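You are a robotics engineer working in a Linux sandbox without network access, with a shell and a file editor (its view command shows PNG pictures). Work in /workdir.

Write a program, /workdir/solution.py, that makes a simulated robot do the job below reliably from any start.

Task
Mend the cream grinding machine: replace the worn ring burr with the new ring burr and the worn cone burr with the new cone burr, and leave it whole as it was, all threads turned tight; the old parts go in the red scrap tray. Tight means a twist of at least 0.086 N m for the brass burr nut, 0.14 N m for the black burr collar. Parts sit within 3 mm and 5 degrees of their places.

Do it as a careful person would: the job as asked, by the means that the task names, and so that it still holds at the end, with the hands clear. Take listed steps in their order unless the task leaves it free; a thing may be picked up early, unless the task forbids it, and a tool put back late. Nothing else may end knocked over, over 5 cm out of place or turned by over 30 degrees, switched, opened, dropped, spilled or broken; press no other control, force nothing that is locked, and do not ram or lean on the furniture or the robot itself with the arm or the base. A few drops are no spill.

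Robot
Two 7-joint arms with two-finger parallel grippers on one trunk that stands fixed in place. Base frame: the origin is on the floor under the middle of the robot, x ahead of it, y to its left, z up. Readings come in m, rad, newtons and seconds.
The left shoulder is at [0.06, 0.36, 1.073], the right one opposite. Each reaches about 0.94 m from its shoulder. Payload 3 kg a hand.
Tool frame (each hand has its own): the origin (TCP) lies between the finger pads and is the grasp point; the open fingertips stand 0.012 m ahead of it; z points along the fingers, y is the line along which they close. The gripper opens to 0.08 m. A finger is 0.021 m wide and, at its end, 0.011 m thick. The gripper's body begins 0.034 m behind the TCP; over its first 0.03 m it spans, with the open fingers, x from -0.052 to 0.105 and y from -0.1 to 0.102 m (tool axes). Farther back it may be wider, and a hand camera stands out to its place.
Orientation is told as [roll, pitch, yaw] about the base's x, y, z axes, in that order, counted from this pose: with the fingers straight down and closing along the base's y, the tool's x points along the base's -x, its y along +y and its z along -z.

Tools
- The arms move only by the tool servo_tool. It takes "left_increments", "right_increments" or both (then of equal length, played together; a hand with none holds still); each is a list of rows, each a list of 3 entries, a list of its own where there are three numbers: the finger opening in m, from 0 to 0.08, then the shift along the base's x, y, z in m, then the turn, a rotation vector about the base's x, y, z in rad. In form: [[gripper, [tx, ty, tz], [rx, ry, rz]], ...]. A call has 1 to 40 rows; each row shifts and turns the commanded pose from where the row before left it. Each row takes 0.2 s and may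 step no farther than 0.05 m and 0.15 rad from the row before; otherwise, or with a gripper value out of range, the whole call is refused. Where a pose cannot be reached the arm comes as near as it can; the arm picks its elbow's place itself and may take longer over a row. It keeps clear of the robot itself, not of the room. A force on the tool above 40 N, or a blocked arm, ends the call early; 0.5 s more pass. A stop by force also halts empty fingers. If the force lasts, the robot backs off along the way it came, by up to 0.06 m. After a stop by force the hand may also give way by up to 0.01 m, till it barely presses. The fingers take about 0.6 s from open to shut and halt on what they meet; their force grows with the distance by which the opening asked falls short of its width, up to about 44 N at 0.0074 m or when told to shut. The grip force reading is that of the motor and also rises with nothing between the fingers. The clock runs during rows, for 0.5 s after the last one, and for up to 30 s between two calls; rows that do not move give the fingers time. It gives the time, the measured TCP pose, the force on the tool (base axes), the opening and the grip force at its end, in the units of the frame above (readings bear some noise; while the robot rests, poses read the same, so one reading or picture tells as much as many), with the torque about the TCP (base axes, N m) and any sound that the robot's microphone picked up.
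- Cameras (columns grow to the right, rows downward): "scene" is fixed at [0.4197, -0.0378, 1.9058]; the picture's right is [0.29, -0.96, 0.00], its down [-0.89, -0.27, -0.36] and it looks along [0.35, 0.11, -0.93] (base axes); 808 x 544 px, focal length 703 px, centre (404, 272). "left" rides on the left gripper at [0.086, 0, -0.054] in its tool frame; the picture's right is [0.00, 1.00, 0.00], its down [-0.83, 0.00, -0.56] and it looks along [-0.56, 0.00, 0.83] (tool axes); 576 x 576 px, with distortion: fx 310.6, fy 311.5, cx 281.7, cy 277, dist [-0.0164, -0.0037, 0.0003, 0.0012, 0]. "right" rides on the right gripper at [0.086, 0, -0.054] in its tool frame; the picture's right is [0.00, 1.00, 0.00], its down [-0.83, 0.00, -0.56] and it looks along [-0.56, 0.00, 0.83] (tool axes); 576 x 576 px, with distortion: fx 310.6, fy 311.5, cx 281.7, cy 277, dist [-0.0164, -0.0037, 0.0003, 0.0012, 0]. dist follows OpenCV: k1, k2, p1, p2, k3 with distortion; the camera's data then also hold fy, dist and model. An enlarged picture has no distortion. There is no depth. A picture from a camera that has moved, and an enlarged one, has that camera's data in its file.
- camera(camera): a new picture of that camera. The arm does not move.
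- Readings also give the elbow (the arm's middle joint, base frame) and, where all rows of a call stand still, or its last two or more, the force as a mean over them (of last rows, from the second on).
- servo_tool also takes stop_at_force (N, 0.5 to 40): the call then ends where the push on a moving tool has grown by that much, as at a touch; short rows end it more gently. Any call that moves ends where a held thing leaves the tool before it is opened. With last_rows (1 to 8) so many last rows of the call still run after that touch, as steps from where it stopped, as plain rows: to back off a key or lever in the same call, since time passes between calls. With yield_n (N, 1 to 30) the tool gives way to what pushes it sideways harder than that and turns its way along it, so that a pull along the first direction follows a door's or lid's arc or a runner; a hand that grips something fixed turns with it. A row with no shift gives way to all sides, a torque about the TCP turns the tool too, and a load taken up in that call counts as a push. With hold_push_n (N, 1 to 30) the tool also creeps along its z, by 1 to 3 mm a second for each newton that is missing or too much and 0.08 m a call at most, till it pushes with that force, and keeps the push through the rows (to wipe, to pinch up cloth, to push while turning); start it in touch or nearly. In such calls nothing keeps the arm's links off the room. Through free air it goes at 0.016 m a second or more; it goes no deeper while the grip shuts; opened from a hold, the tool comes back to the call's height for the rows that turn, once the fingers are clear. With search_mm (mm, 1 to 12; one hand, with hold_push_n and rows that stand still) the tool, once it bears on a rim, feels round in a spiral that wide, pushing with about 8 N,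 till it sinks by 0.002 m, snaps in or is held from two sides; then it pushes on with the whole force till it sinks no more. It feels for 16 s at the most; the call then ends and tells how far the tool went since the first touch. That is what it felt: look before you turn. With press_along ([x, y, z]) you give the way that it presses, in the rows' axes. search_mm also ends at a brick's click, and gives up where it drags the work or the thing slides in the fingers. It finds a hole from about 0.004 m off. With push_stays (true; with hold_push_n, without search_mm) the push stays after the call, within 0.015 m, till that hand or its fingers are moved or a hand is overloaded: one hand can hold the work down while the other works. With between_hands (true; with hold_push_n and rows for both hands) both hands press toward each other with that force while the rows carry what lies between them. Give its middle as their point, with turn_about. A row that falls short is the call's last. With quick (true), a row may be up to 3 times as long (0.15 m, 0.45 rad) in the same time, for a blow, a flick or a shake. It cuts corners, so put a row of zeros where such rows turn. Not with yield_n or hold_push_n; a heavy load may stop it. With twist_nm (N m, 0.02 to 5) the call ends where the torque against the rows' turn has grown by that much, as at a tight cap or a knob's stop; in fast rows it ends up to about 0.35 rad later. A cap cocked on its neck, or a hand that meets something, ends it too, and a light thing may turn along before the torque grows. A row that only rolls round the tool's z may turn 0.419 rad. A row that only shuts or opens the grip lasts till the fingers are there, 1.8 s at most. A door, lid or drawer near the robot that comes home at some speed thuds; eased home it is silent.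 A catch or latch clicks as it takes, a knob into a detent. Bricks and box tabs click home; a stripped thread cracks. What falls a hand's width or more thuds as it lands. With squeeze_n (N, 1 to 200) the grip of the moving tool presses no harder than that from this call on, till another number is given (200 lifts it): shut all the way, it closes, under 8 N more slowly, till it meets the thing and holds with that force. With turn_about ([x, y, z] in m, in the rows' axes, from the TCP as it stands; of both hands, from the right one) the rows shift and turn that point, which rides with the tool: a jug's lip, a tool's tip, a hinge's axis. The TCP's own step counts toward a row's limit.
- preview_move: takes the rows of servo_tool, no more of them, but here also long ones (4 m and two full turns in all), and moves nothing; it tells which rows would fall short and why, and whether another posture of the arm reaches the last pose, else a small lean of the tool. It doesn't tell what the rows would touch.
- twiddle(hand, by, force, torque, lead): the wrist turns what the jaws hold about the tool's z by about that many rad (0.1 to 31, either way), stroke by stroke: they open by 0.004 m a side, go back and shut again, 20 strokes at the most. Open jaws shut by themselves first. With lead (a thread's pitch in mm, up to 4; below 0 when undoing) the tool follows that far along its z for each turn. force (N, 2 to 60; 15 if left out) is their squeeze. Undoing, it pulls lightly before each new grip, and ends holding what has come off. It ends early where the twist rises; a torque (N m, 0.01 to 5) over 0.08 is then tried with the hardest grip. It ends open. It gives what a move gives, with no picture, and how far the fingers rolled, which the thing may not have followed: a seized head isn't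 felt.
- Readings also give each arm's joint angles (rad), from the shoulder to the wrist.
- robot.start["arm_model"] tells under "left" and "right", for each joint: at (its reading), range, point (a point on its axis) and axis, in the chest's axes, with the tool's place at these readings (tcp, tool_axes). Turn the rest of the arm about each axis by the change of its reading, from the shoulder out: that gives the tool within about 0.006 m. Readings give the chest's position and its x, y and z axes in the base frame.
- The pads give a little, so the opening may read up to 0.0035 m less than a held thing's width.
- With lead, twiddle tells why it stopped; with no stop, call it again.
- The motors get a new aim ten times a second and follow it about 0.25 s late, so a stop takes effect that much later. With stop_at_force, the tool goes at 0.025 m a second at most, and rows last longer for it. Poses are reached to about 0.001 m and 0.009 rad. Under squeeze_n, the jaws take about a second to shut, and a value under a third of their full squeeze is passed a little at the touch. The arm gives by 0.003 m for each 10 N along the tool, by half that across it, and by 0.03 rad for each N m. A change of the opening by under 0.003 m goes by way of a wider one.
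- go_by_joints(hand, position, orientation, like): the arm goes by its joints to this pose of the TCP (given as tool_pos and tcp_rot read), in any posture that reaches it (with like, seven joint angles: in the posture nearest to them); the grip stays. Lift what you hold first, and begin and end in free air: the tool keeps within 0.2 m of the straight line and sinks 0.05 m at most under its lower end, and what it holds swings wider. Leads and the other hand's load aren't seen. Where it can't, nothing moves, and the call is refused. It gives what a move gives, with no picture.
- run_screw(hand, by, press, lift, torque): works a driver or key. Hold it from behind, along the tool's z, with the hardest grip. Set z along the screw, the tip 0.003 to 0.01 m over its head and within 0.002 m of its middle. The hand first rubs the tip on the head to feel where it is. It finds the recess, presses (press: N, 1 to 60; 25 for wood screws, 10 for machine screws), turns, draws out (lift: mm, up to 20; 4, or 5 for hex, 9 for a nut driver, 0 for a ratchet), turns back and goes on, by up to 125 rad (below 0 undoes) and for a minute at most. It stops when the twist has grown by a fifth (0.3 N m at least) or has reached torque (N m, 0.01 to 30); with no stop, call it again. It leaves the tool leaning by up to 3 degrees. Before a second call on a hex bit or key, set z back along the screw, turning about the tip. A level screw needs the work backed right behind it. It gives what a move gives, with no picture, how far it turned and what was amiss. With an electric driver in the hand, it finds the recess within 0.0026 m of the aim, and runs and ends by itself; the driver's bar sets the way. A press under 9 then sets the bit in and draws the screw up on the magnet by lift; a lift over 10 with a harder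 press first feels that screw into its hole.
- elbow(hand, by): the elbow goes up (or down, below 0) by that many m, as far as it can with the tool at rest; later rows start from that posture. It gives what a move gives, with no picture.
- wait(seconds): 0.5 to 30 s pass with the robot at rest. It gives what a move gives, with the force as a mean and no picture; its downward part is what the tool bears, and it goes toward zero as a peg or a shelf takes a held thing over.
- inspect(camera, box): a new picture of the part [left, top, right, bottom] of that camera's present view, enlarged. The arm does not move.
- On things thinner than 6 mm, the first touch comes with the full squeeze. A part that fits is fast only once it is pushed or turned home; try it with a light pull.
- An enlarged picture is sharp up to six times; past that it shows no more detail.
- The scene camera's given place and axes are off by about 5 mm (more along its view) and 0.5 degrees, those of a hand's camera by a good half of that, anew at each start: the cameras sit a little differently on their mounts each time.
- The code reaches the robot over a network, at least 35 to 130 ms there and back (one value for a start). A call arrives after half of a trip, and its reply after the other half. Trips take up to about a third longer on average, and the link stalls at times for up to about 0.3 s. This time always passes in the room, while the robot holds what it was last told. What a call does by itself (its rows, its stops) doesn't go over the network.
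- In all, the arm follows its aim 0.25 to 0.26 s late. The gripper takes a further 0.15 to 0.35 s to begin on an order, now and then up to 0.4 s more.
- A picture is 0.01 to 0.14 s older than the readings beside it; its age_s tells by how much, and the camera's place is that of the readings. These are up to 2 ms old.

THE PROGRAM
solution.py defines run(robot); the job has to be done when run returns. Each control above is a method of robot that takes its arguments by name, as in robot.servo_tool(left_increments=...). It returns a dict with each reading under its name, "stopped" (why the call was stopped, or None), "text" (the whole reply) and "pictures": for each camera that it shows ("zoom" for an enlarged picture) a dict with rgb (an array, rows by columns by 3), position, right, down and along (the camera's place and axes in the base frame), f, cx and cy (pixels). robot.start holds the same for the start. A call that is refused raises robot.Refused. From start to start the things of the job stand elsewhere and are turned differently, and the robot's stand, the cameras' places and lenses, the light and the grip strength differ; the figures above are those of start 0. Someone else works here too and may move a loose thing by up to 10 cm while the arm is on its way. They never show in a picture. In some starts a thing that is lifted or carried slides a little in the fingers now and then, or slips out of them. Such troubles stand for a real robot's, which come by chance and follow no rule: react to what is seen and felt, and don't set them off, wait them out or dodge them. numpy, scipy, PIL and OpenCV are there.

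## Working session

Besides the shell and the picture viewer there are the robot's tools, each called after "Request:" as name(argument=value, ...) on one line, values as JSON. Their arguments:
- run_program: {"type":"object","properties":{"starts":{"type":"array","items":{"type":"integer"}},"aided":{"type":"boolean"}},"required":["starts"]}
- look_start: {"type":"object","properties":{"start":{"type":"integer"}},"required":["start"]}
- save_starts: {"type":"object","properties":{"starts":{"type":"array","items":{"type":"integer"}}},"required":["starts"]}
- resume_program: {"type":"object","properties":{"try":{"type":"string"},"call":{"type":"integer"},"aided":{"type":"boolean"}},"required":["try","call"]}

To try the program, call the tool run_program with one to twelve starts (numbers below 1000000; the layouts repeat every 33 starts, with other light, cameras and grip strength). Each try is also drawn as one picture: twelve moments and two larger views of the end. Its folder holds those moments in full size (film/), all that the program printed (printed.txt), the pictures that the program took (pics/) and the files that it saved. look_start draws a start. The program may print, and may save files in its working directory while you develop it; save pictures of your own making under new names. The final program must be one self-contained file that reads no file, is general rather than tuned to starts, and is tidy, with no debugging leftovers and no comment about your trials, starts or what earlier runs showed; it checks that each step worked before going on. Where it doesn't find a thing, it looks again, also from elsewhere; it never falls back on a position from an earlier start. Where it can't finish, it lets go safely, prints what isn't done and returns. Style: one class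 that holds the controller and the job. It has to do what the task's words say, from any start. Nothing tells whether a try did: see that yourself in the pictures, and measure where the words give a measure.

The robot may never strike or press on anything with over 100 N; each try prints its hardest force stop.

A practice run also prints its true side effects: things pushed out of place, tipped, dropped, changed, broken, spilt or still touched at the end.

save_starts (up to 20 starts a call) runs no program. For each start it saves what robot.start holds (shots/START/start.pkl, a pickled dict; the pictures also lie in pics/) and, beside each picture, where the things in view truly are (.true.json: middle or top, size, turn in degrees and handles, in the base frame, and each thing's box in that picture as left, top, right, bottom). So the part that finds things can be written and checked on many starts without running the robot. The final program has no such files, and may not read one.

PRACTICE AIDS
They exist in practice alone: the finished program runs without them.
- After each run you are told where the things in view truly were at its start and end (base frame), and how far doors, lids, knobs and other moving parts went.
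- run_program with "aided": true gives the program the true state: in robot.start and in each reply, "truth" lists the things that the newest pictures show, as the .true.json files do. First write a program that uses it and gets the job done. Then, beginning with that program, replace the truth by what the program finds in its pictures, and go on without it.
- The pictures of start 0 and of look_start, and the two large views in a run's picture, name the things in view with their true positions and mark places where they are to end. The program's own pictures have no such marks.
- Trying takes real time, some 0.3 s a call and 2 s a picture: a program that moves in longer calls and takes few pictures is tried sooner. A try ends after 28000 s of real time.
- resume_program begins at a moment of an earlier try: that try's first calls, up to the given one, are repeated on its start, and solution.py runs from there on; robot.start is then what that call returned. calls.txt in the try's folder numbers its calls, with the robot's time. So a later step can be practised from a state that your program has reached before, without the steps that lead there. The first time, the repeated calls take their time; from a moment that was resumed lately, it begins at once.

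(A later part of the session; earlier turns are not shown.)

```bash
cd /workdir && cat src_037/20_plan.py
```

```text
    # ------------------------------------------------------------------ room and reach

    def wrist(self, hand, poses):
        """Where the wrist is when it is turned towards the shoulder."""
        along = tool_axes(poses)[..., 2]
        flange = poses[..., :3] - WRIST_BACK * along
        inward = self.shoulder[hand] - flange
        inward -= along * np.sum(inward * along, -1, keepdims=True)
        return flange + WRIST_SIDE * inward / np.linalg.norm(inward, axis=-1, keepdims=True)

    def reach(self, hand, poses):
        """How much arm length is to spare in each pose."""
        return ARM_LENGTH - np.linalg.norm(self.wrist(hand, poses) - self.shoulder[hand], axis=-1)

    def within_reach(self, hand, poses):
        """The poses, drawn towards the shoulder as far as needed."""
        poses = np.array(poses)
        inward = self.shoulder[hand][:2] - poses[..., :2]
        inward /= np.linalg.norm(inward, axis=-1, keepdims=True)
        for _ in range(5):
            poses[..., :2] += inward * np.maximum(0.004 - self.reach(hand, poses), 0)[..., None]
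        return poses

    def fitters(self):
        """The hands that can work straight over the shaft."""
        poses = np.array([[*raised(self.machine, height), 0, 0, 0] for height in (0.13, 0.225)])
        return [hand for hand in HANDS if self.reach(hand, poses).min() > 0.004]

    def turns_of(self, hand, place, count=23):
        return self.azimuth(hand, place) + np.linspace(*YAW_RANGE[hand], count)

    @staticmethod
    def hand_points(poses, opening):
        """Points on the fingers and on the rest of the hand, for each pose."""
        fingers = [(x, side * (opening / 2 + thick * part), z)
                   for z, thick in ((FINGER_TIP, 0.011), (-0.008, 0.017), (-0.022, 0.027))
                   for x in (-0.0105, 0.0, 0.0105) for side in (-1, 1) for part in (0, 1)]
        axes = np.swapaxes(tool_axes(poses), 1, 2)
        return [poses[:, None, :3] + points @ axes for points in (np.array(fingers), HAND_BODY)]

    def load_points(self, hand, poses):
        """Points on the held part, for each pose."""
        points = surface(self.held[hand], *self.in_hand[hand])
        return poses[:, None, :3] + points @ np.swapaxes(tool_axes(poses), 1, 2)

    def lowest(self, hand, poses):
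        """The height of the lowest point of the held part and the fingers, for each pose."""
        fingers = self.hand_points(poses, shape_of(self.held[hand])["width"])[0]
        return np.hstack([self.load_points(hand, poses), fingers])[..., 2].min(1)

    def on_board(self, points):
        """Points given in the board's frame, in the base frame."""
        return self.board + points @ turned(self.board_yaw).T

    def ground(self, points):
        """The height of the table, the board, the tray's floor or the machine at each point."""
        level = np.full(np.shape(points)[:-1], self.machine[2])
        if self.board is not None:
            level[~within(points, self.board, self.board_yaw, BOARD_HALF)] -= BOARD_THICKNESS
        if self.tray is not None:
            level[within(points, self.tray, self.tray_yaw, TRAY_HALF)] = self.tray[2] + TRAY_FLOOR
        for middle, halves, yaw, _, top in self.machine_boxes()[1::-1]:
            level[within(points, middle, yaw, halves)] = top
        return level

    def machine_boxes(self):
        return [(self.machine + turned(self.machine_yaw) @ ((a + b) / 2, (c + d) / 2, 0),
                 ((b - a) / 2, (d - c) / 2), self.machine_yaw, 0, self.machine[2] + top)
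                for a, b, c, d, top in MACHINE_BOXES]

    def obstacles(self, without=()):
        """Upright rounded boxes: middle, half sizes, yaw, rounding and top."""
        found = self.machine_boxes()
        found += [(self.machine, (0, 0), 0, radius, self.machine[2] + top)
                  for radius, top in ((0.028, 0.122), (0.004, 0.149))]
        parts = {name: (raised(self.machine, shape_of(name)["seat"]), UP) for name in self.fitted}
        parts.update({name: (foot, UP) for name, foot in self.perched.items()}, **self.loose)
        for name, (foot, axis) in parts.items():
            if name not in without:
                radius = shape_of(name)["radius"]
                found += [(end, (0, 0), 0, radius, end[2] + radius * np.hypot(*axis[:2]))
                          for end in (foot, foot + axis * shape_of(name)["height"])]
        if self.tray is not None:
            for k, side in itertools.product((0, 1), (-1, 1)):
                halves, offset = np.array(TRAY_HALF), np.zeros(3)
                offset[k], halves[k] = side * (halves[k] - 0.002), 0.002
                found.append((self.tray + turned(self.tray_yaw) @ offset, halves, self.tray_yaw, 0,
                              self.tray[2] + TRAY_HEIGHT))
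        return found + [(point, (0, 0), 0, 0.035, point[2]) for point in self.blocked]

    def surroundings(self):
        """Obstacles for what stands behind the board and beside the table."""
        middle, yaw = self.machine if self.board is None else self.board, self.board_yaw
        return [(middle + turned(yaw) @ offset, halves, yaw, 0, middle[2] + top)
                for offset, halves, top in SURROUNDINGS]

    def room(self, hand, poses, opening, target=None, laden=False):
        """The least gap between the arm (with its load) and the things round it, for each pose.

        The hand may touch the target."""
        poses = np.atleast_2d(poses)
        fingers, body = self.hand_points(poses, opening)
        others = self.obstacles(without=(target,)) + self.surroundings()
        footing = surface(target, *self.loose[target])[:, 2].min() if target in self.loose else 0.0
        higher = [obstacle for obstacle in others if obstacle[-1] > footing + 0.003]
        gaps = [clearance(fingers, higher).min(1), clearance(body, others).min(1),
                body[..., 2].min(1) - self.machine[2]]
        if target:  # nothing else may come between the pads
            swept = [self.hand_points(poses, opening - 0.005 * k)[0] for k in range(1, 5)]
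            gaps.append(clearance(np.hstack(swept), higher).min(1) + 0.002)
        wrist = self.wrist(hand, poses)[:, None]
        elbow = self.shoulder[hand] + (wrist - self.shoulder[hand]) * 0.4 + 0.04 * UP
        hinge = np.cross(elbow - wrist, tool_axes(poses)[:, None, :, 2])
        hinge /= np.linalg.norm(hinge, axis=-1, keepdims=True)
        bone = wrist + (elbow - wrist) * np.linspace(0, 0.6, 5)[:, None]
        forearm = np.hstack([bone + hinge * side for side in (-0.07, 0.0, 0.07)])
        gaps += [clearance(forearm, others).min(1) - 0.06,
                 forearm[..., 2].min(1) - self.machine[2] - 0.06]
        if laden:
            gaps.append(clearance(self.load_points(hand, poses), others).min(1))
        return np.min(gaps, 0)

    def poses_at(self, hand, name, foot, tilts=UPRIGHT):
        """Poses in which the hand holds a part that stands at this foot."""
        shape = shape_of(name)
        poses = np.array([[*raised(foot, shape["grip"]), *tilt, yaw]
                          for tilt in tilts for yaw in self.turns_of(hand, foot)])
        poses[:, 2] += 0.007 * np.abs(np.sin(poses[:, 4]))
        tips = self.hand_points(poses, gape(name))[0][..., 2].min(1)
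        return raised(poses, np.maximum(foot[2] + 0.002 - tips, 0))

    def placing_poses(self, hand, spot, tilts):
        """Poses in which the held part is down on this spot."""
        poses = np.array([[0, 0, 0, *tilt, yaw]
                          for tilt in tilts for yaw in self.turns_of(hand, spot)])
        middles = self.load_points(hand, poses)[..., :2].mean(1)
        poses[:, :3] = spot - np.c_[middles, self.lowest(hand, poses)]
        return poses

    def merits(self, hand, poses, opening, target=None, laden=False, cost=None):
        """How handy each of the poses is: minus infinity if it will not do."""
        if cost is None:
            cost = np.abs(poses[:, 3:5]) @ (0.05, 0.03) + 0.004 * poses[:, 3:5].any(1)
        for failed in self.failed_poses[hand]:
            alike = np.linalg.norm((poses - failed) / np.repeat([0.012, 0.4], 3), axis=1) < 1
            cost = cost + 0.02 * alike
        spare = np.minimum(self.reach(hand, poses), self.reach(hand, raised(poses, 0.06)))
        room, possible = np.zeros(len(poses)), (spare > 0.004) & np.isfinite(cost)
        if possible.any():
            room[possible] = self.room(hand, poses[possible], opening, target, laden)
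        merit = np.minimum(room, 0.018) + 0.3 * np.minimum(spare, 0.015) - cost \
            - 0.0006 * np.abs(poses[:, 5] - self.azimuth(hand, poses))
        return np.where(room < 0.003, -np.inf, merit)

    def handiest(self, hand, poses, *conditions, **more):
        """The best of the poses: (merit, pose), or None if none will do."""
        merit = self.merits(hand, poses, *conditions, **more)
        return (merit.max(), poses[np.argmax(merit)]) if np.isfinite(merit.max()) else None

    def pick_pose(self, hand, name):
        """How the hand can best get at a loose part: (merit, pose), or None."""
        foot, axis = self.loose[name]
        if lean_of(axis) > 0.1:
            return self.tilted_pose(hand, name, foot, axis)
        for tilts in (UPRIGHT, PITCHED, LEANING):
            option = self.handiest(hand, self.poses_at(hand, name, foot, tilts), gape(name), name)
            if option and option[0] > (0.009 if tilts is UPRIGHT else 0.0):
                break
        return option

    def awkward_pose(self, hand, name):
        """Like pick_pose, with any grip that will hold, for a part that is hemmed in."""
        return self.tilted_pose(hand, name, *self.loose[name], hemmed_in=True)

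    def tilted_pose(self, hand, name, foot, axis, hemmed_in=False):
        """How to grip a part that is not upright or is hemmed in: (merit, pose), or None.

        Best is a grip square to its axis, so that a turn about the closing line rights it."""
        shape = shape_of(name)
        yaws = self.turns_of(hand, foot)
        low, high = yaws[[0, -1]]
        bearing, quarters = np.arctan2(axis[1], axis[0]), np.pi / 2 * np.arange(-6, 7)
        offsets, rolls = [0j], [0.0]  # an offset goes along the tool's x and, imaginary, its z
        if hemmed_in:
            offsets, rolls = [0, -0.005j, -0.004, 0.004], [0.0, -0.2, 0.2]
            yaws = np.r_[yaws, bearing + quarters, self.machine_yaw + quarters]
        elif lean_of(axis) < 3.0:
            yaws = bearing + quarters[::2]
        pitches = np.clip([lean_of(axis), -lean_of(axis), *np.linspace(-0.8, 1, 19)], -0.8, 1)
        shifts, offsets, *turns = map(np.ravel, np.meshgrid(
            np.array([0.0, -0.2, 0.2]) * shape["height"], offsets, rolls, pitches,
            yaws[(low <= yaws) & (yaws <= high)]))
        poses = np.c_[(foot + np.outer(shape["grip"] - 0.006 + shifts, axis), *turns)]
        near = self.reach(hand, poses) > -0.015
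        if not near.any():
            return None
        poses, shifts, offsets = poses[near], shifts[near], offsets[near]
        axes = tool_axes(poses)
        corners = (surface(name, foot, axis) - poses[:, None, :3]) @ axes
        offsets -= 1j * np.maximum(-corners[..., 2].min(1) - PALM - 0.002, 0)
        middles = (corners[..., 1].max(1) + corners[..., 1].min(1)) / 2
        steps = np.c_[offsets.real, middles, offsets.imag - 0.006]
        poses[:, :3] += np.sum(axes * steps[:, None], 2)
        tips, body = self.hand_points(poses, gape(name))
        lift = np.maximum(np.max(self.ground(tips) + 0.002 - tips[..., 2], 1),
                          self.machine[2] + 0.005 - body[..., 2].min(1)).clip(0)
        poses[:, 2] += lift
        spine = foot + np.outer(np.arange(0.001, shape["height"] - 0.0015, 0.001), axis)
        spine = np.abs((spine - poses[:, None, :3]) @ axes)
        covered = 0.001 * np.sum((spine[..., 0] < 0.0095) & (spine[..., 2] < 0.011), 1)
        held_axis = axis @ axes
        lean, slant = askew(held_axis), np.abs(held_axis[:, 1])
        remains = np.abs(lean + np.clip(-lean, *LOW_PITCH_RANGE))
        remains = np.arccos(np.cos(remains) * np.hypot(held_axis[:, 0], held_axis[:, 2]) / 1.0001)
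        cost = 0.012 * np.abs(lean) + 0.004 * (np.abs(lean) > 0.01) + 0.03 * remains \
            + 0.03 * quarter_turns(name, remains) + lift + 2 * np.abs(offsets) \
            + 0.5 * np.abs(shifts) + 0.1 * slant * (1 - slant) + 0.03 * np.abs(poses[:, 3]) \
            + 3 * np.maximum(0.008 - covered, 0)
        unfit = (np.ptp(corners[..., 1], axis=1) > gape(name) - 0.007) | (covered < 0.003) \
            | (slant > (0.8 if "bore" in shape else 1.1))
        return self.handiest(hand, poses, gape(name), name, cost=np.where(unfit, np.inf, cost))

    def in_the_way(self, name):
        """Another loose part that helps to keep both hands from this one, or None."""
        parts = self.loose
        others = [other for other in parts if other != name and not self.in_tray(other)
                  and any(self.pick_pose(hand, other) for hand in HANDS)]
        others.sort(key=lambda other: np.linalg.norm(parts[other][0] - parts[name][0]))
        for group in (g for count in (1, 2, 3) for g in itertools.combinations(others[:3], count)):
            self.loose = {other: parts[other] for other in parts if other not in group}
            free = any(self.pick_pose(h, name) or self.awkward_pose(h, name) for h in HANDS)
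            self.loose = parts
            if free:
                return group[0]
        return None

    def wall_pose(self, hand, name):
        """How the hand best pinches the near wall of a hollow part: (least gap, pose), or None."""
        shape = shape_of(name)
        foot, axis = self.loose[name]
        if "bore" not in shape or lean_of(axis) > 0.1:
            return None
        turns = self.poses_at(hand, name, foot, lattice((0.5, 0.5), 0.16))[:, 3:]
        for step in (0.1, 0.05, 0.025, 0.012, 0.006):
            poses = np.c_[0 * turns, turns]
            closing, along = np.moveaxis(tool_axes(poses), -1, 0)[1:]
            closing = closing * np.sign(closing @ (self.shoulder[hand] - foot))[:, None]
            poses[:, :3] = raised(foot, shape["height"] - 0.0055) - FINGER_TIP * along \
                + WALL_OPENING / 2 * closing + (shape["bore"] - 0.0085) * closing * (1, 1, 0)
            gaps = np.min([self.reach(hand, poses), self.room(hand, poses, WALL_OPENING, name),
                           self.hand_points(poses, WALL_OPENING)[0][..., 2].min(1) - foot[2]], 0)
            best = np.argsort(0.001 * np.abs(turns[:, :2]).sum(1) - np.minimum(gaps, 0.01))[:10]
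            turns = (turns[best, None] + lattice((1, 1, 1), 1) * step).reshape(-1, 3)
        gap, pose = gaps[best[0]], poses[best[0]]
        return (gap, pose) if gap > 0 and self.drag_way(hand, name, pose) is not None else None

    def drag_way(self, hand, name, pose):
        """The shift by which the hand, from this pose, takes a part out into the open."""
        foot, radius = self.loose[name][0], shape_of(name)["radius"]
        spots, merit = self.spot_merits(name, [hand])
        others = self.obstacles(without=(name,))
        for k in np.argsort(np.linalg.norm(spots - foot, axis=1) - 2 * merit):
            shifts = np.linspace(0, 1, 12)[:, None] * (spots[k] - foot)
            poses = pose + np.c_[shifts, 0 * shifts]
            gaps = np.array([clearance(foot + shifts + 0.005 * UP, others) - radius,
                             self.reach(hand, poses), self.room(hand, poses, WALL_OPENING, name)])
            if np.all(gaps >= np.minimum(gaps[:, :1], 0.005) - 0.0002):
                return shifts[-1]
        return None

    def righting_pitches(self, hand):
        """Pitches of the tool at which the held part can be set down, the best first."""
        axis = self.in_hand[hand][1]
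        lean = askew(axis)
        if abs(lean) < 0.1 or abs(axis[1]) > 0.8:
            return [0.0, -0.15, 0.15]
        return np.clip(-lean, *LOW_PITCH_RANGE) + np.sign(lean) * np.array([0.0, 0.15, 0.3, 0.5])

    def bare_board(self, name, gap):
        """Places on the board at which a part stands this far from all else."""
        radius = shape_of(name)["radius"]
        halves = np.array(BOARD_HALF) - radius - 0.01
        spots = self.on_board(lattice((*halves, 0.0), 0.012))
        spots = spots[~within(spots, self.tray, self.tray_yaw, TRAY_HALF)]
        others = self.obstacles(without=(name,)) + self.surroundings()
        gaps = clearance(raised(spots, 0.005), others) - radius
        return spots[gaps > gap], gaps[gaps > gap]

    def spot_merits(self, name, takers):
        """Places to set a part down at, and how well each keeps it out of the way."""
        shape = shape_of(name)
        spots, gaps = self.bare_board(name, 0.012)
        merit = np.minimum(gaps, 0.075) - 0.1 * np.linalg.norm(spots - self.machine, axis=1)
        for other, (foot, _) in self.loose.items():
            if other == name or (self.in_tray(other) and name != "hopper"):
                continue
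            wanted = 0.17 if "hopper" in (name, other) else 0.1
            merit -= 0.5 * np.maximum(wanted - np.linalg.norm(spots - foot, axis=1), 0)
            options = [option for option in (self.pick_pose(h, other) for h in HANDS) if option]
            if options and not self.in_tray(other):
                pose = max(options, key=lambda option: option[0])[1]
                points = np.hstack(self.hand_points(pose[None], 0.08))[0]
                points = points[points[:, 2] < self.machine[2] + shape["height"] + 0.01]
                near = np.linalg.norm(spots[:, None, :2] - points[:, :2], axis=2).min(1, initial=1)
                merit[near < shape["radius"] + 0.015] -= 0.1
        tcp = np.c_[raised(spots, shape["grip"]), np.zeros((len(spots), 3))]
        spare = {hand: self.reach(hand, tcp) for hand in HANDS}
        if len(self.fitters()) == 1 and name in OLD_BUILD and name in NEW_BUILD:
            merit -= np.maximum(np.minimum(*spare.values()) + 0.04, 0)  # where burrs change hands
        merit[np.max([spare[hand] for hand in takers], 0) < 0.012] -= 1.0
        return spots, merit

    def ease_of_fetching(self, name, foot, axis, takers):
        """The merit of the best pose in which one of the takers could get at a part here."""
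        options = [self.tilted_pose(hand, name, foot, axis) if axis[2] < 1 else
                   self.handiest(hand, self.poses_at(hand, name, foot), gape(name))
                   for hand in takers]
        return max([option[0] for option in options if option], default=-0.25)

    def free_spot(self, hand, name, takers):
        """The pose in which to set the held part down so that one of the takers can fetch it."""
        held_axis = self.in_hand[hand][1]
        apart, takers = (0.01, takers) if lean_of(-held_axis) < 0.1 else (0.04, HANDS)
        spots, merit = self.spot_merits(name, takers)
        best = (-np.inf, None)
        for rank, pitch in enumerate(self.righting_pitches(hand)):
            tried, found = [], 0
            for k in np.argsort(-merit):
                if any(np.linalg.norm(spots[k] - spot) < apart for spot in tried):
                    continue
                poses = self.placing_poses(hand, spots[k], [(0.0, pitch)])
                here = self.merits(hand, poses, gape(name), cost=0.0)
                if not np.isfinite(here.max()):
                    continue
                for j in [j for j in np.argsort(-here) if np.isfinite(here[j])]:
                    foot, axis = resting(name, spots[k], tool_axes(poses[j]) @ held_axis)
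                    later = self.ease_of_fetching(name, foot, axis, takers)
                    option = (merit[k] + 2 * (here[j] + later) - 0.1 * (rank > 0), poses[j])
                    best = max(best, option, key=lambda each: each[0])
                    if abs(axis[2]) == 1:  # on its end, the yaw makes no difference
                        break
                tried.append(spots[k])
                found += 1 if later > -0.25 else 0.1
                if found >= 12:
                    break
            if best[0] > -0.1:
                break
        return best[1]

    def tray_pose(self, hand, name):
        """The pose in which to set a worn part into the tray, or None if there is none."""
        shape = shape_of(name)
        opening = shape["width"] + 0.012
        first = not any(self.in_tray(other) for other in self.loose)
        options = []
        for spot in lattice((0.019, 0.037, 0.0), 0.009):
            foot = raised(self.tray + turned(self.tray_yaw) @ spot, TRAY_FLOOR)
            poses = self.placing_poses(hand, foot, SLIGHT)
            option = self.handiest(hand, poses, opening, laden=True)
            if option:
                options.append((option[0] + first * abs(spot[1]), option[1]))
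        return max(options, key=lambda option: option[0])[1] if options else None

    def in_tray(self, name):
        if name not in self.loose:
            return False
        middle = middle_of(name, *self.loose[name])
        return within(middle, self.tray, self.tray_yaw, np.array(TRAY_HALF) - 0.012)

    def way(self, hand, goal):
        """Poses that lead from where the hand is to over the goal, as high as needed."""
        start, load = self.aim[hand], self.held[hand]
        opening = max(self.opening[hand], self.now[hand + "_width"])
        share = np.linspace(0, 1, 25)
        progress = share * np.linalg.norm((goal - start) * [1, 1, 0, 0.1, 0.1, 0.1])
        at_ends = self.room(hand, np.array([start, goal]), opening, laden=bool(load))

        def is_free(way, growth):
            """Whether the room grows from what it is at the ends to what is wanted."""
            needed = np.min(at_ends + growth * np.c_[progress, progress[::-1]], 1) - 0.001
            needed = np.minimum(needed, headroom(load) if load else 0.018)
            return np.all(self.room(hand, way, opening, laden=bool(load)) >= needed)

        ceiling = self.machine[2] + 0.45
        for level in np.arange(min(start[2], goal[2], ceiling - 0.01), ceiling, 0.01):
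            ends = np.array([start, goal])
            ends[:, 2] = np.maximum(ends[:, 2], level)
            ends = self.within_reach(hand, ends)
            line = ends[0] + np.outer(share, ends[1] - ends[0])
            way = self.within_reach(hand, line)
            if is_free(way, 0.3):
                break
        gone = share[::2] * np.hypot(*(goal - start)[:2])
        for flat, slope in itertools.product((0.12, 0.08, 0.04, 0.0), (1, 3)) if load else ():
            # A part is carried low where it can be, and comes in level.
            sinking = np.maximum(slope * (gone[::-1] - flat), np.minimum(gone[::-1], 0.005))
            heights = np.minimum(start[2] + slope * gone, goal[2] + sinking)
            heights = np.minimum(np.interp(share, share[::2], heights), way[:, 2])
            lower = self.within_reach(hand, raised(way, heights - way[:, 2]))
            if is_free(lower, 0.1):
                way = lower
                break
        return ends if np.allclose(way, line, atol=0.001) else way[::2]

    def go(self, hand, goal):
        """Rise, cross over and sink to the goal. False if that was cut short or a part was lost."""
        other, load = HANDS[hand == "left"], self.held[hand]
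        if load and not self.holds(hand, load):
            return False
        if np.linalg.norm(self.aim[other][:3] - self.rest[other][:3]) > 0.02 \
                and goal is not self.rest[hand]:
            self.go(other, self.rest[other])
        self.tuck_elbow(hand)
        way = self.way(hand, goal)
        if load is None:
            return self.travel(hand, [*way, goal], speed=0.22, settle=2) is None
        stop = self.travel(hand, way, 0.15, settle=0) or self.travel(hand, goal, 0.06, settle=2)
        return stop is None and self.holds(hand, load)
```

```bash
cd /workdir && cat src_037/40_job.py src_037/80_run.py
```

```text
    # ------------------------------------------------------------------ threads

    def roll(self, hand, angle, pitch, rate=0.35, **options):
        """Turn about the shaft (anticlockwise above 0) and follow the thread."""
        goal = self.aim[hand] + [0, 0, pitch * angle / (2 * np.pi), 0, 0, angle]
        return self.travel(hand, goal, turn=rate, **options)

    def regrip(self, hand, name, yaw, squeeze=30):
        """Let go of a threaded part, turn the hand back and grip again."""
        self.release(hand)
        self.roll(hand, yaw - self.aim[hand][5], 0.0, rate=0.41)
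        self.trim(hand, np.r_[self.machine[:2], self.measured(hand)[2], 0, 0, yaw], 0.0007)
        return self.grip(hand, name, squeeze)

    def comes_free(self, hand, pull=5.0):
        """Pull lightly. True if the part follows; otherwise the hand is back where it was."""
        before = self.aim[hand]
        if not self.feel(hand, 0.006, force=pull, speed=0.008) and self.force(hand)[2] > -4.0:
            return True
        self.travel(hand, before, speed=0.02)
        return False

    def unscrew(self, hand, name, tight):
        """Undo the gripped part. True once it is off its thread and still held."""
        shape = shape_of(name)
        low, high = self.turns_of(hand, self.machine, 2)
        if not tight and self.comes_free(hand, 9.0):
            return True
        self.roll(hand, 0.7 if tight else 0.3, shape["pitch"], rate=0.1, settle=0)
        for _ in range(2 * shape["turns"] + 3):
            jammed = self.roll(hand, high - self.aim[hand][5], shape["pitch"], twist_nm=0.3)
            if not self.holds(hand, name):
                return False
            if self.comes_free(hand, 9.0 if jammed else 5.0):
                return True
            if not self.regrip(hand, name, low):
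                return False
        return False

    def screw_down(self, hand, name):
        """Run the gripped part, which rests on its thread, down and tighten it."""
        shape = shape_of(name)
        low, high = self.turns_of(hand, self.machine, 2)
        self.travel(hand, raised(self.aim[hand], -0.001), speed=0.005)
        for stroke in range(2 * shape["turns"] + 3):
            stop = self.roll(hand, low - self.aim[hand][5], shape["pitch"], rate=0.3,
                             twist_nm=0.6 * shape["twists"][-1])
            if stroke == 0 and self.comes_free(hand):
                return False
            if not self.regrip(hand, name, high, 200 if stop else 30):
                return False
            if stop and self.tighten(hand, name):
                return True
        return False

    def tighten(self, hand, name):
        """Turn on slowly, as far as the pads allow. True if new grips meet the twist at once."""
        shape = shape_of(name)
        start = self.aim[hand][5]
        wanted, least = shape["twists"]
        for twist, angle in ((wanted, 0.8), (least, 0.25)) * 2:
            stop = self.roll(hand, -angle, shape["pitch"], rate=0.03, twist_nm=twist)
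            self.regrip(hand, name, start, 200)
            if twist == least and "torque" not in (stop or ""):
                return False
        print(f"the {name} holds against a twist of {least} N m or more")
        return True

    # ------------------------------------------------------------------ handling the parts

    def take(self, hand, name, foot, axis):
        """Note that the hand has a part. Unless the pads hold it at a slant, they centre it."""
        pose = self.measured(hand)
        foot, axis = np.array([foot - pose[:3], axis]) @ tool_axes(pose)
        squared = abs(axis[1]) < 0.7 and self.now[hand + "_width"] < shape_of(name)["width"] + 0.001
        if squared or not self.slanted[hand]:
            foot[1] = axis[1] = 0.0
        self.held[hand], self.in_hand[hand] = name, (foot, axis / np.linalg.norm(axis))
        self.loose.pop(name, None)
        self.perched.pop(name, None)
        if name == "hopper":
            self.hopper_yaw -= pose[5]

    def feel_down(self, hand, name, pose):
        """From over a part, feel down to this pose. True if nothing was in the way."""
        shape = shape_of(name)
        free = self.home_in(hand, np.r_[pose[:2], self.aim[hand][2], pose[3:]], 0.001)
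        for height in (shape["height"] - shape["grip"] + FINGER_TIP + 0.006, 0.0):
            change = pose[2] + height - self.measured(hand)[2]
            free = free and not self.feel(hand, change, 4.0, 0.025) \
                and self.trim(hand, raised(pose, height), 0.0008)
        if not free:
            self.failed_poses[hand].append(pose)
            self.blocked.append(raised(self.aim[hand][:3], -FINGER_TIP))
        return free

    def back_up(self, hand):
        self.travel(hand, self.within_reach(hand, raised(self.aim[hand], 0.06)), 0.06, settle=2)

    def close_on(self, hand, name, pose, squeeze=30):
        """From over a part, feel down to this pose and grip. True if the fingers have it."""
        axis = self.loose[name][1] if name in self.loose else UP
        self.slanted[hand] = abs(axis @ tool_axes(pose)[:, 1]) > 0.21
        self.opening[hand] = gape(name)
        if self.feel_down(hand, name, pose):
            if self.grip(hand, name, squeeze):
                return True
            self.failed_poses[hand].append(pose)
            self.set_fingers(hand, gape(name))
        self.back_up(hand)
        return False

    def lift_off(self, hand, name):
        """Take the topmost part off the machine, so that it hangs in the hand above it."""
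        shape = shape_of(name)
        threaded = "pitch" in shape
        tight = name in self.fitted
        if tight:
            self.place_machine(hand)
            self.fitted.remove(name)
            self.perched[name] = raised(self.machine, shape["seat"])
        yaw = self.azimuth(hand, self.machine) + (YAW_RANGE[hand][0] if threaded else 0.0)
        pose = np.r_[raised(self.perched[name], shape["grip"]), 0, 0, yaw]
        self.set_fingers(hand, gape(name))
        if not self.go(hand, self.within_reach(hand, raised(pose, 0.05))) \
                or not self.close_on(hand, name, pose, 200 if threaded else 30):
            return
        top = self.machine[2] + shape["clear"] + shape["grip"] + 0.012
        if (threaded and not self.unscrew(hand, name, tight)) \
                or self.feel(hand, top - self.aim[hand][2], force=12.0, speed=0.025):
            self.set_fingers(hand, gape(name))
            self.feel(hand, top - self.aim[hand][2], force=12.0, speed=0.025)
            return
        self.take(hand, name, raised(self.measured(hand)[:3], -shape["grip"]), UP)

    def approach(self, hand, name, plan, opening):
        """Go over a loose part and look at it again. Gives the planned pose, or None."""
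        self.set_fingers(hand, max(opening, 0.05))
        for _ in range(3):
            option = plan(hand, name)
            foot, axis = self.loose[name]
            if option is None:
                return None
            if not self.go(hand, raised(option[1], 0.06)):
                self.failed_poses[hand].append(option[1])
                return None
            if not self.look_at(hand, name, foot, axis, 0.004):
                eye, middle = self.lens_at(hand, self.aim[hand])["eye"], middle_of(name, foot, axis)
                return None if self.in_sight(eye, middle, (name,), 0.008) else option[1]
            moved, tilted = np.array(self.loose[name]) - (foot, axis)
            pose = option[1] + np.r_[moved, 0, 0, 0]
            if np.linalg.norm(moved) < 0.005 and np.linalg.norm(tilted) < 0.1 \
                    and min(self.room(hand, pose, opening, name)[0], self.reach(hand, pose)) > 0:
                return pose
        return None

    def pick(self, hand, name, plan):
        """Pick a loose part up, unless it is no longer where it was."""
        pose = self.approach(hand, name, plan, gape(name))
        if pose is not None and self.close_on(hand, name, pose):
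            height = 0.09 if self.in_tray(name) else 0.03
            self.take(hand, name, *self.loose[name])
            self.travel(hand, self.within_reach(hand, raised(self.aim[hand], height)), speed=0.06)

    def drag(self, hand, name, plan):
        """Take a hollow part that no hand gets round by its wall, and out into the open."""
        pose = self.approach(hand, name, plan, WALL_OPENING)
        shift = None if pose is None else self.drag_way(hand, name, pose)
        if shift is None:
            return
        self.set_fingers(hand, WALL_OPENING)
        if self.feel_down(hand, name, pose) or self.measured(hand)[2] < pose[2] + 0.003:
            self.set_fingers(hand, 0.0, squeeze_n=10)
            goal = self.aim[hand] + np.r_[shift, 0, 0, 0]
            self.travel(hand, [raised(self.aim[hand], 0.003), raised(goal, 0.003), goal], 0.025,
                        stop_at_force=8.0)
            self.set_fingers(hand, WALL_OPENING + 0.004)
            shift = (self.measured(hand) - pose)[:3] * (1, 1, 0)
            self.loose[name] = (self.loose[name][0] + shift, UP)
        self.back_up(hand)

    def set_down(self, hand, name, pose):
        """Lower the held part in this pose till it stands, and let go. True if it came to that."""
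        spot = self.load_points(hand, pose[None])[0].mean(0)
        spot[2] = self.ground(spot)

        def height():
            return self.lowest(hand, self.measured(hand)[None])[0] - spot[2]

        if not self.go(hand, raised(pose, 0.04)):
            return False
        self.look_in_hand(hand)
        shift = spot - self.load_points(hand, self.measured(hand)[None])[0].mean(0)
        over = self.aim[hand] + np.r_[shift[:2], 0, 0, 0, 0]
        self.travel(hand, self.within_reach(hand, over), 0.06)
        self.feel(hand, -height() - 0.012, speed=0.015)
        if self.holds(hand, name) and height() > 0.005:
            self.look_in_hand(hand)
        if not self.holds(hand, name):
            return False
        if height() > 0.008:
            print(f"something is in the way of the {name}")
            self.blocked.append(raised(self.aim[hand][:3], -FINGER_TIP))
            self.back_up(hand)
            return False
        self.loose[name] = resting(name, spot, tool_axes(self.aim[hand]) @ self.in_hand[hand][1])
        self.release(hand)
        self.back_up(hand)
        return True

    def fit(self, hand, name):
        """Put the held part on the machine. It stays in the hand if it will not go on."""
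        shape = shape_of(name)
        threaded = "pitch" in shape
        pose = np.r_[raised(self.machine, shape["clear"] + shape["grip"]), 0, 0,
                     self.azimuth(hand, self.machine)]
        if lean_of(-self.in_hand[hand][1]) > 0.1 \
                or not self.go(hand, self.within_reach(hand, raised(pose, headroom(name)))) \
                or lean_of(self.look_in_hand(hand)[1]) > 0.07:
            return
        yaws = self.turns_of(hand, self.machine, 100)
        if threaded:
            pose[5] = yaws[-1]
        elif name == "hopper":
            pose[5] = yaws[np.argmax(np.cos(yaws + self.hopper_yaw))]
        self.roll(hand, pose[5] - self.aim[hand][5], 0.0, rate=0.25)
        pose[:3] = raised(self.machine, shape["clear"]) - tool_axes(pose) @ self.in_hand[hand][0]
        self.home_in(hand, raised(pose, 0.002), 0.0004)
        if not self.holds(hand, name):
            return
        landing = shape["seat"] + shape.get("pitch", 0) * shape.get("turns", 0)
        home = pose[2] - shape["clear"] + landing
        for attempt in range(4):
            self.feel(hand, home - 0.008 - self.aim[hand][2], force=5.0)
            if self.holds(hand, name) and self.measured(hand)[2] > home + 0.002:
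                foot, _ = self.look_in_hand(hand)
                home = self.measured(hand)[2] - foot[2] + self.machine[2] + landing
            short = self.measured(hand)[2] - home
            if not self.holds(hand, name) or short < 0.002 or attempt == 3:
                break
            self.feel_round(hand, 3)
        if self.holds(hand, name) and short > 0.003:
            self.feel(hand, pose[2] + 0.015 - self.aim[hand][2], force=15.0, speed=0.025)
            if self.holds(hand, name) and self.measured(hand)[2] > pose[2]:
                return
        secured = not threaded or (self.holds(hand, name) and self.screw_down(hand, name))
        self.release(hand)
        self.back_up(hand)
        self.find_on_machine(hand, name, secured)

    def where(self, name):
        if name in self.fitted:
            return "machine"
        if name in self.perched:
            return "shaft"
        if name not in self.loose:
            return None
        if self.loose[name][0][2] > self.machine[2] + 0.09:
            return "housing"
        return "tray" if self.in_tray(name) else "board"

    def find(self, hand, name):
        """After an attempt to move a part, see where it is now."""
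        if self.where(name) in ("board", "tray") \
                and self.look_at(hand, name, *self.loose[name], 0.004):
            return
        near = self.loose.pop(name)[0] if name in self.loose else self.measured(hand)[:3]
        if np.hypot(*(near - self.machine)[:2]) > 0.07 or not self.find_on_machine(hand, name):
            self.search(name, np.r_[near[:2], self.ground(near)])

    def fetch(self, name, goal, takers):
        """Try to get a part into a hand, if possible that of a taker. Gives the hand."""
        if self.where(name) in ("machine", "shaft"):
            hand = self.fitters()[-1]
            self.lift_off(hand, name)
            return hand
        for plan, act in ((self.pick_pose, self.pick), (self.wall_pose, self.drag),
                          (self.awkward_pose, self.pick)):
            options = {hand: plan(hand, name) for hand in HANDS}
            merits = {hand: option[0] + 0.01 * (hand in takers)
                      - 0.02 * abs(option[1][1] - self.shoulder[hand][1])
                      for hand, option in options.items() if option}
            if merits:
                hand = max(merits, key=merits.get)
                if goal == "machine" and hand in takers:
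                    self.place_machine(hand)
                act(hand, name, plan)
                return hand
        other = self.in_the_way(name)
        if other:
            self.move(other, "board")
        else:
            print(f"neither hand can get at the {name} where it seems to be")
            self.dead_ends.append(self.loose.pop(name)[0])
        return takers[0]

    def put_down(self, hand, takers, scrap=False):
        """Set the held part into the tray if it is scrap and can be, or else on the board.

        False if it slipped out of the hand first."""
        name = self.held[hand]
        for _ in range(4):
            if not self.holds(hand, name):
                print(f"the {name} slipped out of the {hand} hand")
                self.release(hand)
                return False
            pose = self.tray_pose(hand, name) if scrap else None
            pose = self.free_spot(hand, name, takers) if pose is None else pose
            if pose is not None and self.set_down(hand, name, pose):
                return True
        raise RuntimeError(f"there is no room to set the {name} down")

    def move(self, name, goal):
        """Take a part once towards the "board", "tray" or "machine", and see where it is."""
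        takers = ["right"] if goal == "tray" else self.fitters()
        hand = self.fetch(name, goal, takers)
        if self.held[hand] and goal == "machine" and hand in takers:
            self.fit(hand, name)
            if self.where(name):
                return
        scrap = goal == "tray" and hand in takers
        fell = self.held[hand] and not self.put_down(hand, takers, scrap)
        surprised, self.blocked = bool(self.blocked), []
        self.find(hand, name)
        if surprised:
            self.take_stock()
        if fell and self.where(name) == goal == "tray" \
                and (self.pick_pose("right", name) or self.awkward_pose("right", name)):
            self.move(name, goal)  # to lay it there properly

    def bring(self, name, goal):
        """Get a part to its goal, whatever happens on the way."""
        for _ in range(12):
            if self.where(name) != goal:
                self.move(name, goal)
        if self.where(name) != goal:
            raise RuntimeError(f"the {name} did not get to the {goal}")

    def undone(self):
        goals = {"worn ring": "tray", "worn cone": "tray", **dict.fromkeys(NEW_BUILD, "machine")}
        return {name: goal for name, goal in goals.items() if self.where(name) != goal}

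    def mend(self):
        self.survey()
        for name in reversed(OLD_BUILD):
            self.bring(name, "tray" if name.startswith("worn") else "board")
        for name in NEW_BUILD:
            self.bring(name, "machine")
        self.take_stock()
        for name, goal in self.undone().items():
            self.bring(name, goal)

    def withdraw(self, hand):
        """Let go safely of what the hand may hold, and take it clear of the work."""
        try:
            if self.held[hand]:
                self.put_down(hand, [hand])
        except RuntimeError:
            self.feel(hand, self.machine[2] - self.aim[hand][2], speed=0.02)
        if self.opening[hand] == 0:
            self.release(hand)
            self.back_up(hand)
        if not self.go(hand, self.rest[hand]):
            self.back_up(hand)
            self.go(hand, self.rest[hand])

    def run(self):
        try:
            self.mend()
            checked = True
        except (RuntimeError, self.robot.Refused) as trouble:
            print("stopped:", trouble)
            checked = False
        if self.machine is not None:
            for hand in sorted(HANDS, key=lambda hand: self.held[hand] is None):
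                self.withdraw(hand)
        missing = ", ".join(f"the {name} to the {goal}" for name, goal in self.undone().items())
        print("the machine is mended" if checked and not missing else
              "not done: " + (missing or "the last look over the work"))


def run(robot):
    BurrChange(robot).run()
```

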